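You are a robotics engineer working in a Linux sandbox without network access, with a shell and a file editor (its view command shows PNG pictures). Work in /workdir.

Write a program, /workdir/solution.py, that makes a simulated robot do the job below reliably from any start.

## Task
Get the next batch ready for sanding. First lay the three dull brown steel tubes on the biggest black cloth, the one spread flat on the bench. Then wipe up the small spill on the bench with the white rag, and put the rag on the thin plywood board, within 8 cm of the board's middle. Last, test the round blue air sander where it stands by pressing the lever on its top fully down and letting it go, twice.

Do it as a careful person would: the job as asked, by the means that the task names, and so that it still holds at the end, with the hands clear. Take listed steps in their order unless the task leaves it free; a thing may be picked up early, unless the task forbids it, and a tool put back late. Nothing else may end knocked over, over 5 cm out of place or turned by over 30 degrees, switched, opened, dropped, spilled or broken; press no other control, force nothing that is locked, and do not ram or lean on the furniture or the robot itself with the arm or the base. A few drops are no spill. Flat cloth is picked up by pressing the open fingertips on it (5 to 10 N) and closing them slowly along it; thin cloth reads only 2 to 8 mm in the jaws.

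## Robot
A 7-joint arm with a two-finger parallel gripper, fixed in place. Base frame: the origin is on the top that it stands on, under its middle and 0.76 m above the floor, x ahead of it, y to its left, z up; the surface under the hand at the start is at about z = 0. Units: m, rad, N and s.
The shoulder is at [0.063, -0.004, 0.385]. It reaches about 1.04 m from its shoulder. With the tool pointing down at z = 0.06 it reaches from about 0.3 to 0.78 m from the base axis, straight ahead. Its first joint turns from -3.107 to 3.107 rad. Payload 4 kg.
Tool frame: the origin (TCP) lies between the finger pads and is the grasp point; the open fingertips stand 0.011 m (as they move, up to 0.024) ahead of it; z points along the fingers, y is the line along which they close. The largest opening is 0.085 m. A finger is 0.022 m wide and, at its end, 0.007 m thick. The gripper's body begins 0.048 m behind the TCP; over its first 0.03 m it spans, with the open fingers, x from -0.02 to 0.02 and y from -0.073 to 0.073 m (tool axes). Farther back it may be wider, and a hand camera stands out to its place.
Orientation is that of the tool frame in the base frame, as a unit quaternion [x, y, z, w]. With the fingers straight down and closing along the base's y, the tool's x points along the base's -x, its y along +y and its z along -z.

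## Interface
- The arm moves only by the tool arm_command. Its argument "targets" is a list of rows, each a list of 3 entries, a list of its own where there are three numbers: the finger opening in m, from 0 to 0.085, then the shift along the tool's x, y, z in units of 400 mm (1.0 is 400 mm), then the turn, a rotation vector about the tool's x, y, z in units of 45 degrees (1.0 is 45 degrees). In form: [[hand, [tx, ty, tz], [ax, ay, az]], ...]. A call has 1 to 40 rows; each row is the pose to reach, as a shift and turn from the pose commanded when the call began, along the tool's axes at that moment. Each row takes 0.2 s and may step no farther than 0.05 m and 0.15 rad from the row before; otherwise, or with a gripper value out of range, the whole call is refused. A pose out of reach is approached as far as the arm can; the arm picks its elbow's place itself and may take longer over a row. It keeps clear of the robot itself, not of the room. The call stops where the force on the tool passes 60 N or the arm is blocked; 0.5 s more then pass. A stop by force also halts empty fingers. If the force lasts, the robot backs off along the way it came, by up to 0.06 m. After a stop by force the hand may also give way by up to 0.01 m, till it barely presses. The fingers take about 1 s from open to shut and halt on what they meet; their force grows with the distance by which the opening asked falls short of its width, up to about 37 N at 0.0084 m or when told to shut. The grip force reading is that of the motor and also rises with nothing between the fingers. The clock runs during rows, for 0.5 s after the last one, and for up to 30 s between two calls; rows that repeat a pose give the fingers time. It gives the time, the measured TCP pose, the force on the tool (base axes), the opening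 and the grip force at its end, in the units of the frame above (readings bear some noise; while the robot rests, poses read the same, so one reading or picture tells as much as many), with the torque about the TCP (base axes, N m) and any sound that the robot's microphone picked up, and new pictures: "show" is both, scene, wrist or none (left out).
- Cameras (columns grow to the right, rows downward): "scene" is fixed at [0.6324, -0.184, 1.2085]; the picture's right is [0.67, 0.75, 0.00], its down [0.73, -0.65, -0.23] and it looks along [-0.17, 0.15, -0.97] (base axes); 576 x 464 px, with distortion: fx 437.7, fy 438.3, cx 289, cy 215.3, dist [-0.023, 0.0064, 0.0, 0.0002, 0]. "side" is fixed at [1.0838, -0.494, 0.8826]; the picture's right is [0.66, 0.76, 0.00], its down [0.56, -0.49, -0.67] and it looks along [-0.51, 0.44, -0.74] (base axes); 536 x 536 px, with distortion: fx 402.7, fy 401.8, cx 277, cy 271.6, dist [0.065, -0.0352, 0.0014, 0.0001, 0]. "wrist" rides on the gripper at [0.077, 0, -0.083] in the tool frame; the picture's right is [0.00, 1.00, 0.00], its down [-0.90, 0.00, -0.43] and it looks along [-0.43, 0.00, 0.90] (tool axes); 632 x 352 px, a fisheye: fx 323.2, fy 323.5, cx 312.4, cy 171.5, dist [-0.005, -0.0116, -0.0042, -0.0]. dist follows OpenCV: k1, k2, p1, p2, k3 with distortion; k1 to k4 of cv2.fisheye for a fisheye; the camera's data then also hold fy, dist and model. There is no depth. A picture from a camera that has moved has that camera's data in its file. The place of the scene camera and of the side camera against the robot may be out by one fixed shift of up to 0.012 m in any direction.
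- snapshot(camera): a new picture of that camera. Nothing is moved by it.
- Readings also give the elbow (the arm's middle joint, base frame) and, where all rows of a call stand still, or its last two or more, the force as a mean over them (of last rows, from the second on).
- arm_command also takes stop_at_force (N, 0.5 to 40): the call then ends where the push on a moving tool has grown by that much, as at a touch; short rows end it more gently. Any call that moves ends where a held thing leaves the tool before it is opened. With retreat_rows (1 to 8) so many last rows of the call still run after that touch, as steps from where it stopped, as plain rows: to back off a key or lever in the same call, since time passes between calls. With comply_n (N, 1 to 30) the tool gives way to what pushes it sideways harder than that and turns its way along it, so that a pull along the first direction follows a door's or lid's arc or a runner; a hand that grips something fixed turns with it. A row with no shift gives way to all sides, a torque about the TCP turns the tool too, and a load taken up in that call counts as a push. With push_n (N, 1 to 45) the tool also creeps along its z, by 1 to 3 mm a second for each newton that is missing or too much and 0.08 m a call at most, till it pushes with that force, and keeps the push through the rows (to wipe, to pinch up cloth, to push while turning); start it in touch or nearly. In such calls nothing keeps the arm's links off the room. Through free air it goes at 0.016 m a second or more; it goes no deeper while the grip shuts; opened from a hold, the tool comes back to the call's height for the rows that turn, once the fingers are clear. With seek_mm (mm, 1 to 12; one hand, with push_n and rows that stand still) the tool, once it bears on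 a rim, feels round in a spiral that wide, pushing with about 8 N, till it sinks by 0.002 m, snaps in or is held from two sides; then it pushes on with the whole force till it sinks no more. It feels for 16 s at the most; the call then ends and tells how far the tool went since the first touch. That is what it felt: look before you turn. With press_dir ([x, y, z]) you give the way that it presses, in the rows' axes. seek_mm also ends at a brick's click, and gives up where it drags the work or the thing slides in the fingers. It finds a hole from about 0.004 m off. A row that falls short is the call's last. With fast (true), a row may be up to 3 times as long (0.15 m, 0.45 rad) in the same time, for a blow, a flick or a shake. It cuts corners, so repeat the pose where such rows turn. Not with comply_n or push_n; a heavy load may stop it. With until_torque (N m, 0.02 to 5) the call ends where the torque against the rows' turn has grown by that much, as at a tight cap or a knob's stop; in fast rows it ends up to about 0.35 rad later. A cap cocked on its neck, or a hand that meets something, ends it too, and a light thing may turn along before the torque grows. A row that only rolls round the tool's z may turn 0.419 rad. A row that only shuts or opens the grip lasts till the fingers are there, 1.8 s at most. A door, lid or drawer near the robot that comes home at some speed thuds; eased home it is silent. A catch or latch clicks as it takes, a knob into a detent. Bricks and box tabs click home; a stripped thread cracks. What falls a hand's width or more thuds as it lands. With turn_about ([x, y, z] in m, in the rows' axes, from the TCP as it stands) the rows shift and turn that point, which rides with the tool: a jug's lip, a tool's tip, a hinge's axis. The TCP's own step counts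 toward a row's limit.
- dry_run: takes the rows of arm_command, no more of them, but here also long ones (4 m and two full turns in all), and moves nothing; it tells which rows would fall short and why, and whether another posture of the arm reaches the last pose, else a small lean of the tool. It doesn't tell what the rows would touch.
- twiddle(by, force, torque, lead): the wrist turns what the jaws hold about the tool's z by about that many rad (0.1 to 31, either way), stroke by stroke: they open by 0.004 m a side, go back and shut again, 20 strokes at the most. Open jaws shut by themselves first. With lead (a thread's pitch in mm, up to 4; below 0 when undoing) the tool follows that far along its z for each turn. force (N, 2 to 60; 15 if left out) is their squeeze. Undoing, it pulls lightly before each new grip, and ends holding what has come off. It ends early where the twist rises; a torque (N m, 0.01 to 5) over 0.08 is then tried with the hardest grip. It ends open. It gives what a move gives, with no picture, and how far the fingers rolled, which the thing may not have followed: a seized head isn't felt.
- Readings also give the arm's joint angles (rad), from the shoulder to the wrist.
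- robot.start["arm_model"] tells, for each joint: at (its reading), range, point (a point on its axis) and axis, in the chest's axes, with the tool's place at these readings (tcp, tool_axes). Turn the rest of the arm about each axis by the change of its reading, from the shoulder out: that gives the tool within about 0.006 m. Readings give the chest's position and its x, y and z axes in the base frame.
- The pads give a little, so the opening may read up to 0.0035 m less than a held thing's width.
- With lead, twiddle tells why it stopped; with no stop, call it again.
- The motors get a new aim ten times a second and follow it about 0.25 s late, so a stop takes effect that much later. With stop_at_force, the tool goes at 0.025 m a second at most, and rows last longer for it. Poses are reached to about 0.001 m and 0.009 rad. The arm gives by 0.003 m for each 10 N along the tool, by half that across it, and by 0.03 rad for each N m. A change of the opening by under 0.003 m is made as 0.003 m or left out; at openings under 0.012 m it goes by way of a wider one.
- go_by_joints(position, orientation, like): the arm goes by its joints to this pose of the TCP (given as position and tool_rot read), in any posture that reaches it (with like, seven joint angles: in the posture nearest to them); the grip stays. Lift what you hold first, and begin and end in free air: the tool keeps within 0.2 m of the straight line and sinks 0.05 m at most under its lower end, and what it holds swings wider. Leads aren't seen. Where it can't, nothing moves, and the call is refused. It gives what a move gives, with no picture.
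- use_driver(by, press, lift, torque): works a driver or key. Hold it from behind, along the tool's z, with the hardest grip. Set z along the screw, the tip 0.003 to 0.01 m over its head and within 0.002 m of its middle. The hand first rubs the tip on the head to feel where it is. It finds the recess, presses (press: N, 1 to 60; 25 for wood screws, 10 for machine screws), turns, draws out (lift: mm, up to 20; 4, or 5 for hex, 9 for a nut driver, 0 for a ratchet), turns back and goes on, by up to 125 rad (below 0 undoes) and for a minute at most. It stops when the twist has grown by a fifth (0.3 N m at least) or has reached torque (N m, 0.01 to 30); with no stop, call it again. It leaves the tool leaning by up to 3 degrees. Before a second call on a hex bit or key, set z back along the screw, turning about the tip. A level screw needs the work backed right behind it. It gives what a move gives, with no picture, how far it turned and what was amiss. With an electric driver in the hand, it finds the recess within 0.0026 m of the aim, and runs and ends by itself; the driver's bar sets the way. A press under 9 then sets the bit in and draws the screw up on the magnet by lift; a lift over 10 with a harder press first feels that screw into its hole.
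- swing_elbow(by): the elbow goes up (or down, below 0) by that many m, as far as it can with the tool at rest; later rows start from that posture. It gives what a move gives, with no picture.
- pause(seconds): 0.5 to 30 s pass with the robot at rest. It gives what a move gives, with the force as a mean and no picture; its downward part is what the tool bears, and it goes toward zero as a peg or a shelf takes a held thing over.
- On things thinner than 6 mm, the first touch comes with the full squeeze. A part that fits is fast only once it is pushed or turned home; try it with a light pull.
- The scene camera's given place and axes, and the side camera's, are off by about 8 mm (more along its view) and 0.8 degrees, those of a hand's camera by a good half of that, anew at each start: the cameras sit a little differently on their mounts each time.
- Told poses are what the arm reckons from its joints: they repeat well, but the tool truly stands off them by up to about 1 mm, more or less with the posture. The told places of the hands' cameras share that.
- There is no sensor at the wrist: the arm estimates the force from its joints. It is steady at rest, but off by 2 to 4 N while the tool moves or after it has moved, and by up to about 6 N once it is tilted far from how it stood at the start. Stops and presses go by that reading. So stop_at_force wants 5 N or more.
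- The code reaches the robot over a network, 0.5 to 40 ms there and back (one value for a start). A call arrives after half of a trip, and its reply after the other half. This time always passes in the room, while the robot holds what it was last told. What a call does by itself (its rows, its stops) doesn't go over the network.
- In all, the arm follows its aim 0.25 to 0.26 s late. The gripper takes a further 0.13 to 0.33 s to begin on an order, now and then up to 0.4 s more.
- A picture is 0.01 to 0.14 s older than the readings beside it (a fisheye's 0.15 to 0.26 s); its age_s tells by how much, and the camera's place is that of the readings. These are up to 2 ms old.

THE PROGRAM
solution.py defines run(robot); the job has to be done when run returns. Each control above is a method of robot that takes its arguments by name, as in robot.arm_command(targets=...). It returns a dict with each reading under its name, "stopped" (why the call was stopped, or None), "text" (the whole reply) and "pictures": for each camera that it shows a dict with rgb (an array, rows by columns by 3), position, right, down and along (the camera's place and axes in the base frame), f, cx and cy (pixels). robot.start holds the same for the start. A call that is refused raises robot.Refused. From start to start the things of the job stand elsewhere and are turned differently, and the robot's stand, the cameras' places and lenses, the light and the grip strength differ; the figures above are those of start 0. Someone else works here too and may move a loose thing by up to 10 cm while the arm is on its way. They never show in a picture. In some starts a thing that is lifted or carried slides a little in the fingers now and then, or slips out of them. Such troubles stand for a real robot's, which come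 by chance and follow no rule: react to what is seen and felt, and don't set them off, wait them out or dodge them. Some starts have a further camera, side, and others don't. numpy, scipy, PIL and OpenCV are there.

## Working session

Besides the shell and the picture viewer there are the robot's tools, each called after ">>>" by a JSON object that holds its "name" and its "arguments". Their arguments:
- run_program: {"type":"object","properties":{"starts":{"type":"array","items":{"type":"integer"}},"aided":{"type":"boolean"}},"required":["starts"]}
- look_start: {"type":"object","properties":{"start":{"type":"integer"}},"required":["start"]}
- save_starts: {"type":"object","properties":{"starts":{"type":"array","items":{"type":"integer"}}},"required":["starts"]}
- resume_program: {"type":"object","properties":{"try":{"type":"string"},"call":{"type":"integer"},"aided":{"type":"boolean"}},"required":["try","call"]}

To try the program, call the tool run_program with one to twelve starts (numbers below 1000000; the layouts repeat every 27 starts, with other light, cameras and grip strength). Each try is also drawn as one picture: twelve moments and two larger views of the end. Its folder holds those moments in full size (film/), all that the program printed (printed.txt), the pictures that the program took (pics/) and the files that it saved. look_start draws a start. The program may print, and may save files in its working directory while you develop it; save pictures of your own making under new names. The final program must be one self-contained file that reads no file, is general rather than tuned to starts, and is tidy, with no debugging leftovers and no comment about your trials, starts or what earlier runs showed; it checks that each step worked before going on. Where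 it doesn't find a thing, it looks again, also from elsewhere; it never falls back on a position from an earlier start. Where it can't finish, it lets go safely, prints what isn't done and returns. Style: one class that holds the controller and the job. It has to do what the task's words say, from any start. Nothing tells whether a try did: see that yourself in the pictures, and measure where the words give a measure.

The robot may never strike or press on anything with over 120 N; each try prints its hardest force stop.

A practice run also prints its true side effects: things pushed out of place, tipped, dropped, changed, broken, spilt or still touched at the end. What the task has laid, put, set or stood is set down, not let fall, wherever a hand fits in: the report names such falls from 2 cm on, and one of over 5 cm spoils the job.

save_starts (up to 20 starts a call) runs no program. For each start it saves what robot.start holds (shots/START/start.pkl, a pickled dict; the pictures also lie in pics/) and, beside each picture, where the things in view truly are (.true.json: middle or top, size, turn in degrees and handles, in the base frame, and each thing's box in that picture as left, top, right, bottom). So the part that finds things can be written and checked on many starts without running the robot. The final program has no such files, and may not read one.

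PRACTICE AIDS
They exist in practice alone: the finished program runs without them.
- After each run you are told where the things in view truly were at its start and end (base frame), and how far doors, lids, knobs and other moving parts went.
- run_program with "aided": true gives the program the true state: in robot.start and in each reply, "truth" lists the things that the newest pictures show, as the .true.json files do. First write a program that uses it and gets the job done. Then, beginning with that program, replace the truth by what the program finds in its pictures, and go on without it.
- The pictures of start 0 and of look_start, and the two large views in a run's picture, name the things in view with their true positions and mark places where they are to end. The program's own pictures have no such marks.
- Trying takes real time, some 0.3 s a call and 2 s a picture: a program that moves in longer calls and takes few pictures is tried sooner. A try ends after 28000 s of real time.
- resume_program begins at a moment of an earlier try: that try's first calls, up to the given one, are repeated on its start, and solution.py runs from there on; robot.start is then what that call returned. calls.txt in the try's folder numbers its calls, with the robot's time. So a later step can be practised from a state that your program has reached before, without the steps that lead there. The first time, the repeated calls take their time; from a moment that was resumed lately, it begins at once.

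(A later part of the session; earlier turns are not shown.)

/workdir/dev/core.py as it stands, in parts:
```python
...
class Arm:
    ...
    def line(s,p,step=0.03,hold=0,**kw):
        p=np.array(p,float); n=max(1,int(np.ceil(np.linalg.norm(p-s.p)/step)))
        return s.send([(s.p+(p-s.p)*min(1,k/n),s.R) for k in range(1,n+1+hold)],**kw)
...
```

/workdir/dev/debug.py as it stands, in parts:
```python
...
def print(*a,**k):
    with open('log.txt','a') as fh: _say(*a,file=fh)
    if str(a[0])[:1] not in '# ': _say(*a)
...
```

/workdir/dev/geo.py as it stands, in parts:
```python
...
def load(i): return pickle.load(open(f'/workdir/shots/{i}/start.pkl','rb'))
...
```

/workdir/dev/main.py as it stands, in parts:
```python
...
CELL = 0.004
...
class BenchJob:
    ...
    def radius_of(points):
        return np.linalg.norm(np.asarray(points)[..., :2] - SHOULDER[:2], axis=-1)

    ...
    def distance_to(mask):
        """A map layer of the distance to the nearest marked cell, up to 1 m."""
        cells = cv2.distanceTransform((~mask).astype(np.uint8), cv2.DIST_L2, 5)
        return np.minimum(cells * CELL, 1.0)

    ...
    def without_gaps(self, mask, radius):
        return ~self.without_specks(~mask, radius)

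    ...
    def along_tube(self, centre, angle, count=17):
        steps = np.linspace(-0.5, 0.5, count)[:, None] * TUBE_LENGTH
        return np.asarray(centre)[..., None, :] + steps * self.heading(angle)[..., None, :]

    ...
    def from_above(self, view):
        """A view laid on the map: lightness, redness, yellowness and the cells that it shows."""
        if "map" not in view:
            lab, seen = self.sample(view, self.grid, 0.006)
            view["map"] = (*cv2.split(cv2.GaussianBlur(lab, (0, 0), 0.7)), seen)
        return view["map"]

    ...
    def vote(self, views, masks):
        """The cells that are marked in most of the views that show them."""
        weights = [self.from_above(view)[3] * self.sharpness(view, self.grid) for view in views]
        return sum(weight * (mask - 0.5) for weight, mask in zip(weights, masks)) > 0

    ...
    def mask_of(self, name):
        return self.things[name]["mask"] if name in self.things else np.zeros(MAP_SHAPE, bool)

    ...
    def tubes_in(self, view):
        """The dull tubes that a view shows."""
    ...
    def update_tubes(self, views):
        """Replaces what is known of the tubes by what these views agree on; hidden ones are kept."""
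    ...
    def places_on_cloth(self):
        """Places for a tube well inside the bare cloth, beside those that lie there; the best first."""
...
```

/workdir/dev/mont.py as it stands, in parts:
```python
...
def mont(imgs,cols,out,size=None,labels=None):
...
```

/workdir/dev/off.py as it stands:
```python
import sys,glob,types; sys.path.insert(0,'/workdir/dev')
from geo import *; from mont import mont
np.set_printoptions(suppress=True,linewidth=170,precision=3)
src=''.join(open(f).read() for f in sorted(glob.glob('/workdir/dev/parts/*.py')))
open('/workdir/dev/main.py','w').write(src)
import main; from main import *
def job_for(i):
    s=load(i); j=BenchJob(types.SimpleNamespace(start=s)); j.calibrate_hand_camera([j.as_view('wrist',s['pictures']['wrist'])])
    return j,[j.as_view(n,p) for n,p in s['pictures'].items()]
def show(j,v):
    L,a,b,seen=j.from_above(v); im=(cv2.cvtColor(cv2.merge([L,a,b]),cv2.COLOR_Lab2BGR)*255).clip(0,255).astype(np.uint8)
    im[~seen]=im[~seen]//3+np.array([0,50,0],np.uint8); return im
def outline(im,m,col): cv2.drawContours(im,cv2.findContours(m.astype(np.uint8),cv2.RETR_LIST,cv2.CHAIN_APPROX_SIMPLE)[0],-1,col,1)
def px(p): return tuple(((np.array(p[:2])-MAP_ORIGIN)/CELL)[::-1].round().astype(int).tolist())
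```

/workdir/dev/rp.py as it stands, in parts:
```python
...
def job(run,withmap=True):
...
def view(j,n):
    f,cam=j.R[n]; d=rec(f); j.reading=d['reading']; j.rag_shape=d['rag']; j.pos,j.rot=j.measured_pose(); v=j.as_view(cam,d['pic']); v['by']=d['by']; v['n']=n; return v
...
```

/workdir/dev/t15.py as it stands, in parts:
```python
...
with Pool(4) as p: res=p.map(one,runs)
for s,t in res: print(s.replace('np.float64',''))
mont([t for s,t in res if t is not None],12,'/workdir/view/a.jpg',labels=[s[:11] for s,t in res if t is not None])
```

```bash
cd /workdir/dev; head -75 ../runs/017_start760882/log.txt | cut -c1-230
```

```text
#1 travel<survey t=4.3 p=[0.3669, -0.3869, 0.4755] F=[-1.7, 0.2, -1.9] w=0.0851 q=[-1.2, 0.3, -0.4, 1.3, 0.2, 1.4, -0.1] 
#3 look all_views<survey<map_bench
#5 travel<survey t=7.8 p=[0.6444, 0.0002, 0.4773] F=[-0.8, -0.2, -1.0] w=0.0851 q=[-0.4, 0.5, -0.7, 1.1, 0.4, 1.3, -0.2] 
#7 look all_views<survey<map_bench
#9 travel<survey t=11.1 p=[0.3855, 0.4104, 0.4775] F=[0.9, -0.2, -0.9] w=0.0851 q=[0.4, 0.5, -0.9, 1.2, 0.4, 1.4, -0.3] 
#11 look all_views<survey<map_bench
   > find rag {'centre': [0.482, -0.2907], 'whole': 1.0, 'area': 0.0418, 'score': 1.3259}
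   > find board {'centre': [0.5646, 0.1503], 'whole': 0.9185, 'area': 0.0326, 'score': 0.9088}
   > find rag {'centre': [0.482, -0.2907], 'whole': 1.0, 'area': 0.0418, 'score': 1.3259}
   > find spill {'centre': [0.6038, -0.1342], 'whole': 1.0, 'area': 0.003, 'score': 1.3124}
   > find sander {'centre': [0.8251, -0.1029], 'whole': 1.0, 'area': 0.0072, 'score': 1.3049}
   > update_tubes  [[0.4112, 0.04, 134.6, 0.6], [0.4165, -0.036, 134.6, 0.5], [0.1601, 0.2612, 152.9, 0.6]]
   > map_bench  [[0.016, -0.024, 0.0], [-0.0005, 0.0009, -0.0041], [0.004, -0.008, 0.0]]
   > plan_grasp  {'shape': [0.0, 3.1416, 0.0, 0.0], 'firm': True}
#13 travel<approach_tube t=22.8 p=[0.4158, -0.0362, 0.1945] F=[-1.0, 1.8, -1.6] w=0.0851 q=[-0.4, 0.5, -0.4, 2.1, 0.3, 0.6, -1.0] 
#14 look hand_view<correct_tube<approach_tube
   > sight_along_tube  {'centre': [0.4119, -0.0349], 'angle': 2.3497}
   > plan_grasp  {'shape': [0.0, 3.1416, 0.0, 0.0], 'firm': True}
#15 travel<approach_tube t=24.3 p=[0.4117, -0.035, 0.0644] F=[-1.6, 0.9, -1.4] w=0.0275 q=[-0.2, 0.8, -0.1, 2.2, 0.4, 0.2, -1.1] 
#16 look hand_view<correct_tube<approach_tube
   > sight_along_tube  {'centre': [0.4132, -0.0337], 'angle': 2.3425}
#17 grip_tube<move_tube t=25.4 p=[0.4131, -0.034, 0.0413] F=[-0.7, 0.7, 0.1] w=0.0275 q=[-0.2, 0.9, -0.1, 2.2, 0.4, 0.1, -1.1] 
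#18 glide<touch t=27.2 p=[0.4133, -0.0332, 0.0237] F=[-0.2, 0.5, 0.0] w=0.0275 q=[-0.1, 0.9, -0.0, 2.2, 0.4, 0.1, -1.1] ['touch']
#19 grip_tube<move_tube t=29.6 p=[0.4133, -0.034, 0.0254] F=[0.0, 1.1, -2.3] w=0.0128 q=[-0.1, 0.9, -0.0, 2.2, 0.4, 0.1, -1.1] 
   > grip_tube  True
#20 move_tube<lay_tubes t=30.8 p=[0.4329, -0.0543, 0.0328] F=[-1.5, 0.4, -2.3] w=0.0124 q=[-0.2, 0.9, -0.1, 2.1, 0.5, 0.2, -1.1] 
#21 glide<touch t=32.2 p=[0.4333, -0.0544, 0.0248] F=[-1.5, 0.9, -0.9] w=0.0124 q=[-0.2, 0.9, -0.1, 2.1, 0.5, 0.2, -1.1] ['touch']
#22 move_tube<lay_tubes t=34.2 p=[0.4332, -0.0544, 0.0247] F=[-1.3, 0.7, -0.4] w=0.0275 q=[-0.2, 0.9, -0.1, 2.1, 0.5, 0.2, -1.1] 
#23 travel<look_for_tubes t=36.7 p=[0.4738, -0.0601, 0.3462] F=[-2.0, 0.0, -1.5] w=0.0851 q=[-0.7, 0.3, -0.7, 1.8, 0.2, 1.0, -0.2] 
#25 look all_views<look_for_tubes<lay_tubes
   > update_tubes  [[0.4347, -0.0587, 134.2, 0.5], [0.4147, 0.035, 134.6, 0.6], [0.1594, 0.2618, 153.0, 0.6]]
   > plan_grasp  {'shape': [0.0, 3.1416, 0.0, 0.0], 'firm': True}
#27 travel<approach_tube t=40.7 p=[0.4346, -0.0589, 0.1938] F=[-0.5, 0.4, 0.3] w=0.0851 q=[-0.4, 0.5, -0.4, 2.0, 0.3, 0.7, -0.9] 
#28 look hand_view<correct_tube<approach_tube
   > sight_along_tube  {'centre': [0.4333, -0.0544], 'angle': 2.343}
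   > plan_grasp  {'shape': [0.0, 3.1416, 0.0, 0.0], 'firm': True}
#29 travel<approach_tube t=42.7 p=[0.4331, -0.0538, 0.0642] F=[-0.5, 0.6, -1.5] w=0.0281 q=[-0.3, 0.8, -0.2, 2.1, 0.5, 0.3, -1.1] 
#30 look hand_view<correct_tube<approach_tube
   > sight_along_tube  {'centre': [0.434, -0.0537], 'angle': 2.343}
#31 grip_tube<move_tube t=43.7 p=[0.4338, -0.0535, 0.0418] F=[-0.6, 1.0, -0.2] w=0.0281 q=[-0.2, 0.9, -0.1, 2.1, 0.5, 0.2, -1.1] 
#32 glide<touch t=45.6 p=[0.4339, -0.0531, 0.0236] F=[-2.1, 0.8, -0.3] w=0.0281 q=[-0.2, 0.9, -0.1, 2.1, 0.5, 0.2, -1.1] ['touch']
#33 grip_tube<move_tube t=48.5 p=[0.4344, -0.0544, 0.0255] F=[-2.5, -0.1, -0.4] w=0.0124 q=[-0.2, 0.9, -0.1, 2.1, 0.5, 0.2, -1.1] 
   > grip_tube  True
#34 move_tube<lay_tubes t=49.5 p=[0.4339, -0.0539, 0.0335] F=[-1.4, 0.6, -1.4] w=0.0124 q=[-0.2, 0.9, -0.1, 2.1, 0.5, 0.2, -1.1] 
#35 glide<touch t=50.9 p=[0.4344, -0.0541, 0.0256] F=[-2.2, 0.4, 3.2] w=0.0124 q=[-0.2, 0.9, -0.1, 2.1, 0.5, 0.2, -1.1] ['touch']
#36 move_tube<lay_tubes t=53.0 p=[0.4343, -0.0542, 0.0255] F=[-1.5, 0.6, 1.1] w=0.0275 q=[-0.2, 0.9, -0.1, 2.1, 0.5, 0.2, -1.1] 
#37 travel<look_for_tubes t=55.4 p=[0.4745, -0.0592, 0.3458] F=[-0.8, 0.0, -2.5] w=0.0851 q=[-0.7, 0.3, -0.7, 1.8, 0.3, 1.0, -0.2] 
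#39 look all_views<look_for_tubes<lay_tubes
   > update_tubes  [[0.4352, -0.0588, 134.1, 0.5], [0.4147, 0.035, 134.6, 0.6], [0.1612, 0.2609, 152.9, 0.6]]
   > plan_grasp  {'shape': [0.0, 3.1416, 0.0, 0.0], 'firm': True}
#41 travel<approach_tube t=59.3 p=[0.4344, -0.0586, 0.1944] F=[-0.1, 0.2, -0.7] w=0.0851 q=[-0.5, 0.5, -0.4, 2.0, 0.3, 0.7, -1.0] 
#42 look hand_view<correct_tube<approach_tube
   > sight_along_tube  {'centre': [0.4342, -0.0542], 'angle': 2.3413}
   > plan_grasp  {'shape': [0.0, 3.1416, 0.0, 0.0], 'firm': True}
#43 travel<approach_tube t=60.8 p=[0.4339, -0.0534, 0.0643] F=[-1.2, 1.4, -1.3] w=0.0284 q=[-0.3, 0.8, -0.2, 2.1, 0.5, 0.3, -1.1] 
#44 look hand_view<correct_tube<approach_tube
   > sight_along_tube  {'centre': [0.4348, -0.0536], 'angle': 2.3377}
#45 grip_tube<move_tube t=61.9 p=[0.435, -0.0531, 0.042] F=[-0.7, -0.1, 0.2] w=0.0284 q=[-0.2, 0.9, -0.1, 2.1, 0.5, 0.2, -1.2] 
#46 glide<touch t=63.7 p=[0.4346, -0.0531, 0.0234] F=[0.8, -0.4, 0.9] w=0.0284 q=[-0.2, 0.9, -0.1, 2.1, 0.5, 0.2, -1.2] ['touch']
#47 grip_tube<move_tube t=66.0 p=[0.4349, -0.0542, 0.0255] F=[0.2, 0.4, -1.5] w=0.0124 q=[-0.2, 0.9, -0.1, 2.1, 0.5, 0.2, -1.2] 
   > grip_tube  True
#48 move_tube<lay_tubes t=67.0 p=[0.4347, -0.0544, 0.0329] F=[-0.6, 0.7, -2.9] w=0.0124 q=[-0.2, 0.9, -0.1, 2.1, 0.5, 0.2, -1.2] 
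#49 glide<touch t=68.4 p=[0.4349, -0.0543, 0.0256] F=[-0.1, 0.7, 1.3] w=0.0124 q=[-0.2, 0.9, -0.1, 2.1, 0.5, 0.2, -1.2] ['touch']
#50 move_tube<lay_tubes t=70.3 p=[0.4348, -0.0543, 0.0255] F=[0.4, 0.7, 0.9] w=0.0275 q=[-0.2, 0.9, -0.1, 2.1, 0.5, 0.2, -1.2] 
#51 travel<look_for_tubes t=72.7 p=[0.475, -0.0598, 0.3457] F=[-1.1, 0.3, -2.1] w=0.0848 q=[-0.7, 0.3, -0.7, 1.8, 0.3, 1.0, -0.3] 
#53 look all_views<look_for_tubes<lay_tubes
   > update_tubes  [[0.4344, -0.0583, 133.9, 0.6], [0.413, 0.0361, 134.9, 0.6], [0.1594, 0.2618, 152.9, 0.6]]
   > plan_grasp  {'shape': [0.0, 3.1416, 0.0, 0.0], 'firm': True}
#55 travel<approach_tube t=76.4 p=[0.434, -0.0579, 0.1937] F=[0.9, 0.4, 0.1] w=0.0848 q=[-0.5, 0.5, -0.4, 2.0, 0.3, 0.7, -1.0] 
#56 look hand_view<correct_tube<approach_tube
   > sight_along_tube  {'centre': [0.4338, -0.0534], 'angle': 2.337}
   > plan_grasp  {'shape': [0.0, 3.1416, 0.0, 0.0], 'firm': True}
#57 travel<approach_tube t=78.4 p=[0.4334, -0.0529, 0.0641] F=[-1.4, 0.6, -0.1] w=0.0281 q=[-0.3, 0.8, -0.2, 2.1, 0.5, 0.3, -1.2] 
#58 look hand_view<correct_tube<approach_tube
   > sight_along_tube  {'centre': [0.4348, -0.0524], 'angle': 2.3334}
```

```bash
cd /workdir/dev; cat rp.py; cat > t20.py <<'E'
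from rp import *
T=[];labs=[]
for run in sys.argv[1:]:
    j=job(run)
    for n in j.R:
        if n>12: break
        v=view(j,n); im=show(j,v)
        outline(im,j.cloth,(255,255,0)); outline(im,j.clutter,(0,0,255)); outline(im,j.mask_of('rag'),(0,255,0))
        T.append(im); labs.append(f'{run[9:]}:{n} {v["name"]}')
    print(run,j.cloth.sum()*CELL**2,len(j.places_on_cloth()),j.camera_gain)
mont(T,3,'/workdir/view/a.jpg',labels=labs)
E
python3 t20.py 017_start760882
```

```text
from off import *
import os,re
def folder(n): return n if os.path.isdir(n) else glob.glob(f'/workdir/runs/{n}')[0]
def recs(run):
    out={}
    for f in sorted(glob.glob(folder(run)+'/**/v*.pkl',recursive=True)):
        n,cam=re.search(r'v(\d+)_(\w+)\.pkl',f).groups(); out[int(n)]=(f,cam)
    return out
def rec(f):
    d=pickle.load(open(f,'rb')); d['pic']['rgb']=cv2.imdecode(np.frombuffer(d['jpg'],np.uint8),1); return d
def job(run,withmap=True):
    s=load(int(re.search(r'start(\d+)',folder(run)).group(1))%27); j=BenchJob(types.SimpleNamespace(start=s)); j.R=recs(run)
    for d in (j.camera_shift,j.camera_gain):
        for c in {c for _,c in j.R.values()}: d.setdefault(c,d['wrist'].copy())
        for c in set(d)-{c for _,c in j.R.values()}: del d[c]
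    m=glob.glob(folder(run)+'/**/map.pkl',recursive=True)
    if withmap and m: j.__dict__.update(pickle.load(open(m[0],'rb')))
    if withmap and m and (j.camera_gain['wrist']==1).all():
        V=[view(j,n) for n in j.R if n<=12]
        for c in j.camera_gain: j.calibrate_colours(c,V)
    return j
def view(j,n):
    f,cam=j.R[n]; d=rec(f); j.reading=d['reading']; j.rag_shape=d['rag']; j.pos,j.rot=j.measured_pose(); v=j.as_view(cam,d['pic']); v['by']=d['by']; v['n']=n; return v
def mosaic(j,V):
    W=[j.from_above(v)[3]*j.sharpness(v,j.grid)**4 for v in V]; T=np.maximum(sum(W),1e-12)
    lab=sum(w[...,None]*cv2.merge(j.from_above(v)[:3]) for w,v in zip(W,V))/T[...,None]
    return (cv2.cvtColor(lab.astype(np.float32),cv2.COLOR_Lab2BGR)*255).clip(0,255).astype(np.uint8)
def draw(j,im):
    outline(im,j.cloth,(255,255,0)); outline(im,j.clutter,(0,0,255))
    for t in j.things.values(): outline(im,t['mask'],(0,255,0))
    for t in j.tubes: P=j.along_tube(t['centre'],t['angle']); cv2.line(im,px(P[0]),px(P[-1]),(255,0,255),1)
    return im
017_start760882 0.0184 14 {'scene': array([0.954, 1.014, 1.034]), 'wrist': array([1.017, 1.006, 0.978]), 'side': array([0.999, 1.003, 0.998])}
```

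View /workdir/view/a.jpg

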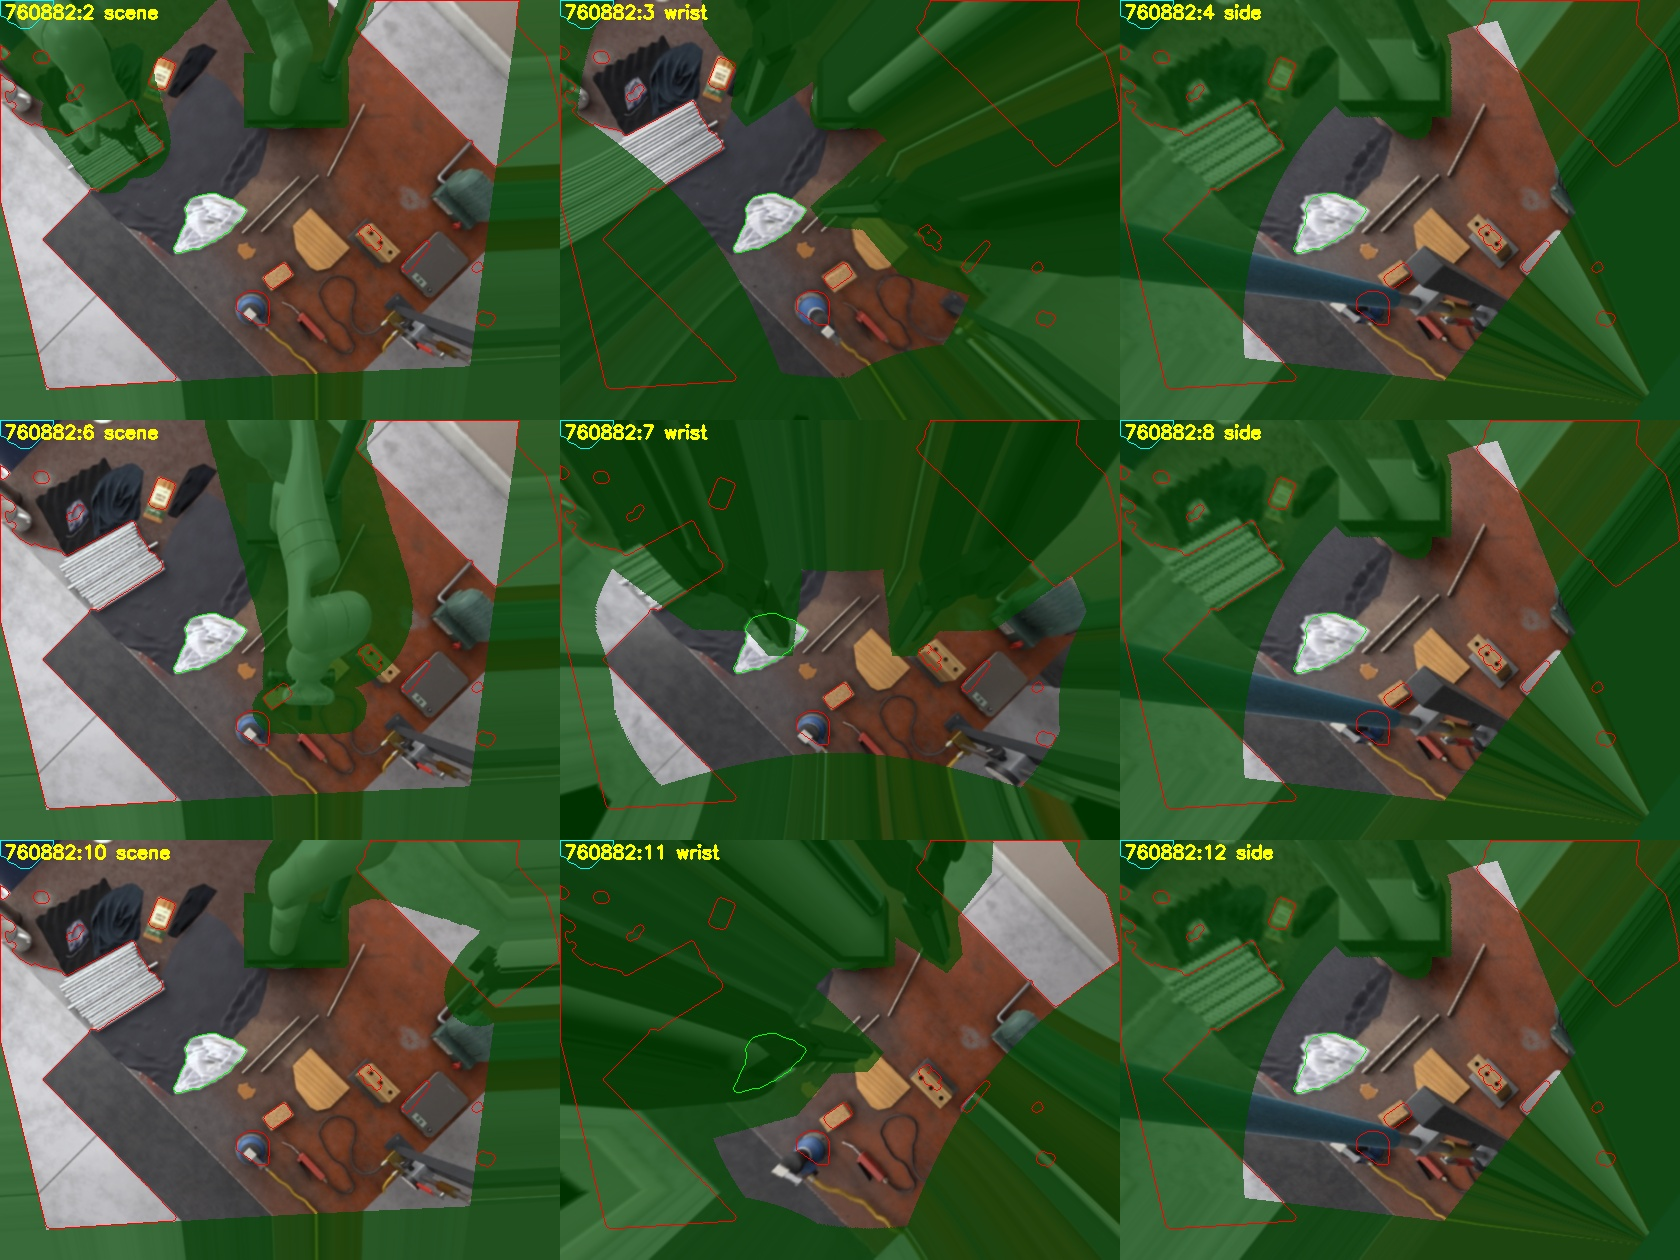

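```bash
cd /workdir/dev; cat > t21.py <<'E'
from rp import *
T=[];labs=[]
run=sys.argv[1]; j=job(run); N=[]
for n in j.R:
    d=pickle.load(open(j.R[n][0],'rb'))
    if 'look_for_tubes' in d['by']: N.append(n)
for k in range(0,len(N),3):
    V=[view(j,n) for n in N[k:k+3]]
    for v in V:
        S=j.tubes_in(v); print(v['n'],v['name'],[(*t['centre'].round(3).tolist(),round(np.degrees(t['angle'])%180),round(t['score'],2)) for t in S])
        if k>=len(N)-6:
            im=show(j,v)
            for t in S: P=j.along_tube(t['centre'],t['angle']); cv2.line(im,px(P[0]),px(P[-1]),(255,0,255),1)
            T.append(cv2.resize(im[80:360,240:500],None,fx=2,fy=2)); labs.append(f"{v['n']} {v['name']}")
    j.update_tubes(V); print('  ->',[(*t['centre'].round(3).tolist(),round(np.degrees(t['angle'])%180),round(t['score'],2)) for t in j.tubes])
mont(T,3,'/workdir/view/a.jpg',labels=labs)
E
python3 t21.py 017_start134756 | sed 's/np.float64//g'
```

```text
24 scene [(0.623, -0.001, 2, (0.96)), (0.869, 0.282, 113, (0.96)), (0.508, 0.339, 180, (0.4))]
25 wrist [(0.494, 0.335, 0, (0.84)), (0.626, -0.003, 2, (0.54))]
26 side [(0.861, 0.286, 114, (0.74)), (0.488, 0.336, 0, (0.58)), (0.618, -0.006, 2, (0.72))]
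  -> [(0.494, 0.335, 0, (0.52)), (0.869, 0.282, 113, (0.68)), (0.623, -0.001, 2, (0.65))]
38 scene [(0.506, 0.339, 0, (0.54)), (0.869, 0.281, 114, (0.96)), (0.53, 0.388, 180, (0.22))]
39 wrist [(0.493, 0.334, 180, (0.96)), (0.517, 0.382, 180, (0.63))]
40 side [(0.861, 0.286, 114, (0.7)), (0.49, 0.337, 1, (0.7)), (0.51, 0.386, 0, (0.58))]
  -> [(0.493, 0.334, 180, (0.63)), (0.517, 0.382, 180, (0.41)), (0.869, 0.281, 114, (0.68))]
50 scene []
51 wrist [(0.799, 0.25, 111, (0.96))]
52 side [(0.489, 0.336, 1, (0.76)), (0.513, 0.386, 1, (0.57)), (0.799, 0.258, 111, (0.26))]
  -> [(0.799, 0.25, 111, (0.49)), (0.489, 0.336, 1, (0.63)), (0.513, 0.386, 1, (0.41))]
64 scene [(0.497, 0.339, 180, (0.95)), (0.523, 0.388, 180, (0.51))]
65 wrist [(0.735, 0.128, 80, (0.96))]
66 side [(0.738, 0.134, 82, (0.58)), (0.515, 0.386, 1, (0.35)), (0.491, 0.336, 1, (0.49)), (0.311, 0.341, 177, (0.19))]
  -> [(0.735, 0.128, 80, (0.62)), (0.497, 0.339, 180, (0.63)), (0.523, 0.388, 180, (0.41)), (0.311, 0.341, 177, (0.63))]
122 scene [(0.529, 0.388, 180, (0.32)), (0.506, 0.34, 180, (0.63)), (0.742, 0.133, 81, (0.96)), (0.339, 0.344, 177, (0.18))]
123 wrist [(0.492, 0.334, 180, (0.89)), (0.735, 0.127, 81, (0.66)), (0.509, 0.382, 180, (0.33))]
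124 side [(0.738, 0.134, 82, (0.58)), (0.513, 0.386, 1, (0.57)), (0.482, 0.337, 0, (0.67))]
  -> [(0.492, 0.334, 180, (0.63)), (0.735, 0.127, 81, (0.63)), (0.509, 0.382, 180, (0.41)), (0.339, 0.344, 177, (0.63))]
```

View /workdir/view/a.jpg

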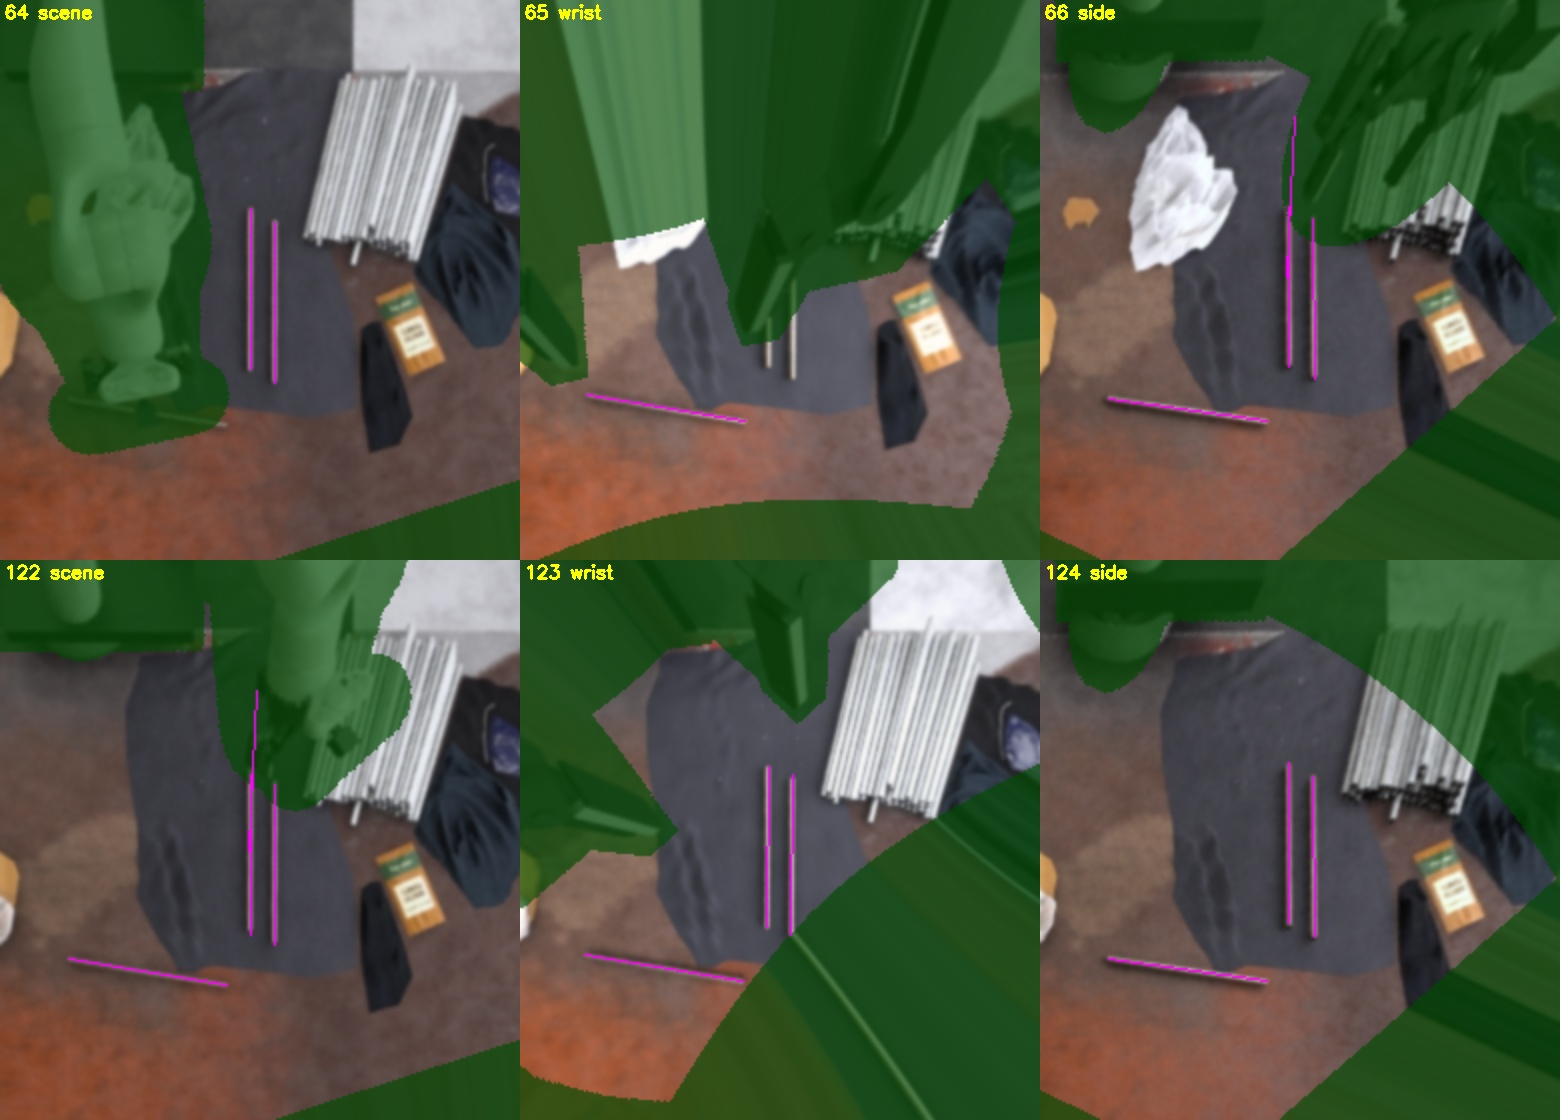

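```bash
cd /workdir/dev; nproc; cat off.py; cat > t22.py <<'E'
from rp import *
from multiprocessing import Pool
import json
def true_cloth(run):
    n=int(re.search(r'start(\d+)',run).group(1))%27
    for f in glob.glob(f'/workdir/shots/{n}/**/*.true.json',recursive=True):
        for t in json.load(open(f)) if isinstance(json.load(open(f)),list) else json.load(open(f))['things']:
            if t['name']=='black work cloth': return t
def one(run):
    j=job(run); V=[view(j,n) for n in j.R if n<=13]; V=[v for v in V if 'survey' in v['by']]
    t=true_cloth(run); c=np.array(t.get('centre',t.get('middle')))[:2]
    near=np.linalg.norm(j.grid-c,axis=-1)<0.25; out=''
    for W in (V,[v for v in V if v['name']!='side']):
        smooth=[[cv2.medianBlur(cv2.blur(l,(3,3)),5) for l in j.from_above(v)[:3]] for v in W]; s=run[-11:]
        for limit in np.arange(-7,2.5,1.):
            dark=j.vote(W,[(L<50)&(np.abs(a)<7)&(b<limit) for L,a,b in smooth])&(j.radius_of(j.grid)<0.95); dark[0]=False
            d=j.distance_to(~j.without_gaps(dark,0.016)); s+=' %2.0f/%2.0f'%(100*d[near].max(),100*d[~near].max())
        out+=s+'  |' if not out else s[11:]
    return out
if __name__=='__main__':
    with Pool(4) as p: print('\n'.join(p.map(one,sorted(glob.glob('/workdir/runs/01[2367]_*')))))
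E
python3 t22.py
```

```text
2
import sys,glob,types; sys.path.insert(0,'/workdir/dev')
from geo import *; from mont import mont
np.set_printoptions(suppress=True,linewidth=170,precision=3)
src=''.join(open(f).read() for f in sorted(glob.glob('/workdir/dev/parts/*.py')))
open('/workdir/dev/main.py','w').write(src)
import main; from main import *
def job_for(i):
    s=load(i); j=BenchJob(types.SimpleNamespace(start=s)); j.calibrate_hand_camera([j.as_view('wrist',s['pictures']['wrist'])])
    return j,[j.as_view(n,p) for n,p in s['pictures'].items()]
def show(j,v):
    L,a,b,seen=j.from_above(v); im=(cv2.cvtColor(cv2.merge([L,a,b]),cv2.COLOR_Lab2BGR)*255).clip(0,255).astype(np.uint8)
    im[~seen]=im[~seen]//3+np.array([0,50,0],np.uint8); return im
def outline(im,m,col): cv2.drawContours(im,cv2.findContours(m.astype(np.uint8),cv2.RETR_LIST,cv2.CHAIN_APPROX_SIMPLE)[0],-1,col,1)
def px(p): return tuple(((np.array(p[:2])-MAP_ORIGIN)/CELL)[::-1].round().astype(int).tolist())
012_start44  0/ 4  0/ 4  5/ 5 15/11 19/11 19/12 19/12 19/15 20/15 20/17  |  0/ 3  0/ 4  8/ 7 15/11 19/12 19/12 19/12 19/12 20/13 20/14
012_start45  0/ 2  0/ 4  1/ 4 14/10 17/11 18/12 19/12 19/14 19/15 19/16  |  0/ 3  0/ 4  3/ 4 13/10 17/11 18/11 19/12 19/14 19/14 19/17
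012_start46  0/ 5  0/ 5  0/ 6 10/ 9 18/10 18/10 19/12 19/13 19/14 19/15  |  0/ 4  0/ 5  0/ 6 14/ 9 18/10 19/10 19/12 19/13 19/14 19/15
012_start47  0/ 5  1/ 6 15/11 19/11 19/12 19/12 19/14 19/14 19/17 19/18  |  0/ 5  3/ 6 16/11 19/11 19/12 19/12 19/13 20/15 20/17 20/18
012_start48  0/ 5  0/ 6  8/ 9 18/11 19/11 19/12 19/13 19/14 19/14 19/15  |  0/ 5  0/ 6 10/ 9 18/11 18/11 18/12 18/13 18/14 18/14 18/15
012_start49  0/ 4  0/ 5 13/ 9 18/10 19/11 19/11 19/13 19/13 19/15 19/15  |  0/ 4  0/ 5 13/ 8 18/10 19/11 19/11 19/13 19/14 19/15 19/16
012_start50  0/ 4  0/ 5  2/ 7 19/11 19/11 19/12 19/14 20/14 20/15 20/16  |  0/ 4  1/ 5 13/ 8 18/10 19/11 19/12 19/14 19/14 19/14 19/14
012_start51  1/ 5 13/10 19/11 19/11 19/11 19/12 19/12 19/13 19/14 19/14  |  4/ 5 15/10 19/11 19/11 19/11 19/12 19/12 19/14 19/14 19/14
012_start52  0/ 4  0/ 4  4/ 6 19/11 19/12 19/12 19/14 20/14 20/15 20/15  |  0/ 4  0/ 4 12/ 8 18/11 19/11 19/12 19/14 19/14 19/15 19/15
012_start53  0/ 5  0/ 5 14/10 19/11 19/12 19/12 20/16 20/16 20/16 20/16  |  1/ 5  6/ 5 18/11 19/11 19/12 19/12 19/15 19/16 19/16 19/16
012_start54  0/ 4  0/ 4  0/ 5 14/ 9 18/10 18/11 19/11 19/14 19/15 19/15  |  0/ 4  0/ 4  1/ 5 12/ 8 18/10 19/11 19/11 19/14 19/14 19/14
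012_start55  0/ 4  0/ 5  1/ 6 18/10 19/11 19/11 19/14 19/14 20/14 20/14  |  0/ 4  0/ 4  1/ 6 15/10 18/11 19/11 19/13 19/14 19/14 19/14
013_start49  0/ 4  0/ 5 12/ 9 18/10 19/11 19/11 19/13 19/14 19/15 19/15  |  0/ 4  0/ 5 13/ 8 18/10 19/11 19/11 19/13 19/14 19/15 19/16
013_start56  0/ 5  0/ 8 15/10 18/10 19/11 19/11 19/12 19/14 19/15 19/15  |  0/ 5  0/ 8 15/10 18/10 18/11 19/11 19/12 19/12 19/15 19/15
013_start57  0/ 3  0/ 4  1/ 6 18/10 19/11 19/12 19/14 19/15 20/15 20/16  |  0/ 3  0/ 4  2/ 6 17/ 9 19/10 19/11 19/14 19/14 20/14 20/14
013_start58  0/ 4  0/ 6 15/10 18/11 19/11 19/12 19/13 19/14 19/14 19/14  |  0/ 4  1/ 6 16/10 19/11 19/11 19/12 19/12 19/13 19/14 19/14
013_start59  0/ 4  0/ 5 14/ 9 19/11 19/11 19/12 19/16 19/16 19/17 20/17  |  0/ 4  1/ 5 16/10 19/10 19/11 19/12 19/16 19/16 19/16 19/16
013_start60  0/ 4  0/ 4  0/ 7 14/10 19/11 19/12 19/15 19/15 20/15 20/15  |  0/ 4  0/ 4  3/ 7 18/11 19/11 19/12 19/15 19/15 19/15 19/15
013_start61  0/ 4  0/ 4  3/ 6 16/10 19/11 19/12 19/13 19/14 20/14 20/14  |  0/ 4  0/ 5  8/ 6 19/10 19/11 19/12 19/13 19/13 19/14 19/14
013_start62  1/ 4 10/ 9 18/11 19/11 19/12 19/13 19/15 19/15 19/16 19/16  |  9/ 8 16/10 19/11 19/11 19/12 19/15 19/15 19/15 19/15 19/15
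013_start63  0/ 4  0/ 5  7/ 6 19/11 19/11 19/12 19/13 19/14 19/14 19/14  |  0/ 4  0/ 5 11/ 6 19/11 19/11 19/12 19/13 19/14 19/14 19/14
013_start64  0/ 4  0/ 4  8/ 8 18/11 19/11 19/12 19/13 19/14 19/14 20/17  |  0/ 4  1/ 4 14/ 9 18/10 19/11 19/11 19/13 19/14 19/14 19/14
013_start65  0/ 4  0/ 5 10/ 8 18/11 19/12 19/12 19/15 19/15 19/15 19/15  |  0/ 4  0/ 5 11/ 8 19/11 19/12 19/12 19/15 19/15 19/15 19/15
013_start66  0/ 4  0/ 5  8/ 6 18/ 9 18/10 19/10 19/12 19/13 19/14 19/15  |  0/ 4  0/ 5 12/ 8 18/10 19/10 19/10 19/12 19/13 19/13 19/15
start200604  0/ 4  0/ 5  0/ 8 12/ 9 19/11 19/11 19/13 19/13 19/14 19/15  |  0/ 4  0/ 5  5/ 7 18/10 19/11 19/11 19/13 19/13 19/14 19/16
start277823  0/ 5  0/ 6  7/ 7 18/11 19/11 19/12 19/12 19/14 19/17 19/17  |  0/ 5  1/ 6  8/ 8 18/11 19/11 19/12 19/12 19/14 19/16 19/17
start436588  0/ 4  0/ 4  1/ 6 18/10 19/11 19/12 19/12 20/14 20/14 20/14  |  0/ 4  0/ 5  4/ 8 19/10 19/11 19/12 19/12 19/12 20/14 20/14
start440955  0/ 2  0/ 3  0/ 4 14/10 16/11 18/12 19/12 19/16 19/16 19/18  |  0/ 2  0/ 3  0/ 4 14/10 16/11 18/12 19/12 19/16 19/16 19/19
start452263  0/ 5  1/ 8 14/10 19/11 19/12 19/15 19/15 19/15 19/15 19/16  |  0/ 5  1/ 8 15/10 19/11 19/12 19/15 19/15 19/15 19/15 20/16
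_start51586  0/ 4  1/ 5 15/11 17/11 18/12 19/12 19/15 19/15 19/16 19/17  |  0/ 4  5/ 5 16/10 17/11 18/11 18/12 19/14 19/14 19/15 19/17
start634676  0/ 4  0/ 4  2/ 6 17/ 8 19/11 19/12 20/12 20/14 20/14 20/14  |  0/ 4  0/ 4  9/ 8 15/ 9 18/11 19/12 19/12 19/14 19/14 19/14
start658148  0/ 2  0/ 5  2/ 8 18/10 19/11 19/12 19/14 19/16 20/16 20/17  |  0/ 3  0/ 4  4/ 5 14/ 9 18/11 19/11 19/14 19/14 19/14 19/14
start824192  0/ 2  2/ 4 14/10 18/11 18/12 19/12 19/15 19/16 19/17 20/19  |  1/ 2 12/ 9 15/10 15/11 18/11 19/12 19/16 20/16 20/17 20/19
start830274  0/ 4  1/ 6 15/11 19/11 19/12 19/12 20/15 20/16 20/16 20/16  |  0/ 4  5/ 6 14/ 9 19/11 19/12 19/12 19/14 19/14 20/14 20/14
_start92035  0/ 4  0/ 5  0/ 6 14/ 9 18/10 18/11 19/12 19/13 19/13 19/15  |  0/ 4  0/ 5  0/ 6 14/ 9 18/10 18/11 19/12 19/13 19/13 19/15
start938157  0/ 5  8/ 7 16/10 19/10 19/11 19/14 19/14 19/14 19/15 19/16  |  1/ 7  8/ 9 18/11 19/11 19/12 19/14 19/14 19/14 19/14 19/14
start125992  0/ 3  0/ 4  0/ 5 18/11 19/12 19/12 19/12 20/14 20/14 20/14  |  0/ 3  0/ 4  3/ 5 18/11 18/12 19/12 19/12 19/14 19/14 19/14
start134756  0/ 4  0/ 5 13/10 19/11 19/11 19/12 19/12 20/15 20/15 20/15  |  0/ 4 12/ 8 13/10 19/11 19/12 19/12 19/12 19/15 19/15 19/15
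017_start15  0/ 5  0/ 6  1/ 9 19/11 19/11 19/12 19/14 19/16 19/16 19/17  |  0/ 5  0/ 6  2/ 9 18/11 19/12 19/12 19/14 19/16 19/16 19/16
start203742  0/ 4  0/ 5 13/ 9 18/11 19/11 19/12 19/15 19/16 20/16 20/16  |  0/ 4  0/ 5 11/ 8 18/10 19/11 19/11 19/14 19/14 19/14 19/14
start206291  0/ 5  1/ 8 14/10 18/11 19/11 19/12 19/15 19/15 19/15 19/15  |  1/ 5 12/ 9 18/11 19/11 19/11 19/12 19/15 19/15 19/15 19/15
start235306  5/ 5 18/10 19/11 19/11 19/12 19/13 19/14 19/14 19/17 19/17  | 11/10 16/10 19/11 19/11 19/12 19/13 19/14 19/14 19/14 19/14
start243735  0/ 4  0/ 4  0/ 5 16/10 19/11 19/11 19/12 19/14 20/14 20/14  |  0/ 4  0/ 4  0/ 5 16/11 19/11 19/12 19/12 19/14 19/14 19/14
start289798  0/ 4  0/ 5 15/10 19/11 19/11 19/12 19/14 19/14 19/14 19/14  |  0/ 4  2/ 5 15/10 18/11 19/11 19/12 19/14 19/14 19/14 19/14
start318603  0/ 4  0/ 4  3/ 4 16/10 18/11 19/12 19/12 19/15 20/15 20/15  |  0/ 4  0/ 4  2/ 4 18/10 19/11 19/12 19/12 19/15 19/15 20/15
start610879  0/ 5  6/ 9 18/11 19/11 19/12 19/12 19/15 19/15 19/15 19/15  |  3/ 5 12/10 19/11 19/11 19/12 19/12 19/15 19/15 19/15 19/15
start670682  0/ 2  0/ 4  0/ 6 12/ 9 18/10 19/11 19/12 19/12 19/14 19/15  |  0/ 2  0/ 5  0/ 6 12/ 8 18/10 19/11 19/12 19/12 19/14 19/16
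start760882  0/ 4  0/ 5  0/ 6 14/10 18/11 19/11 19/13 19/13 19/14 19/15  |  0/ 4  0/ 5  0/ 6 14/10 18/11 19/11 19/13 19/13 19/14 19/15
```

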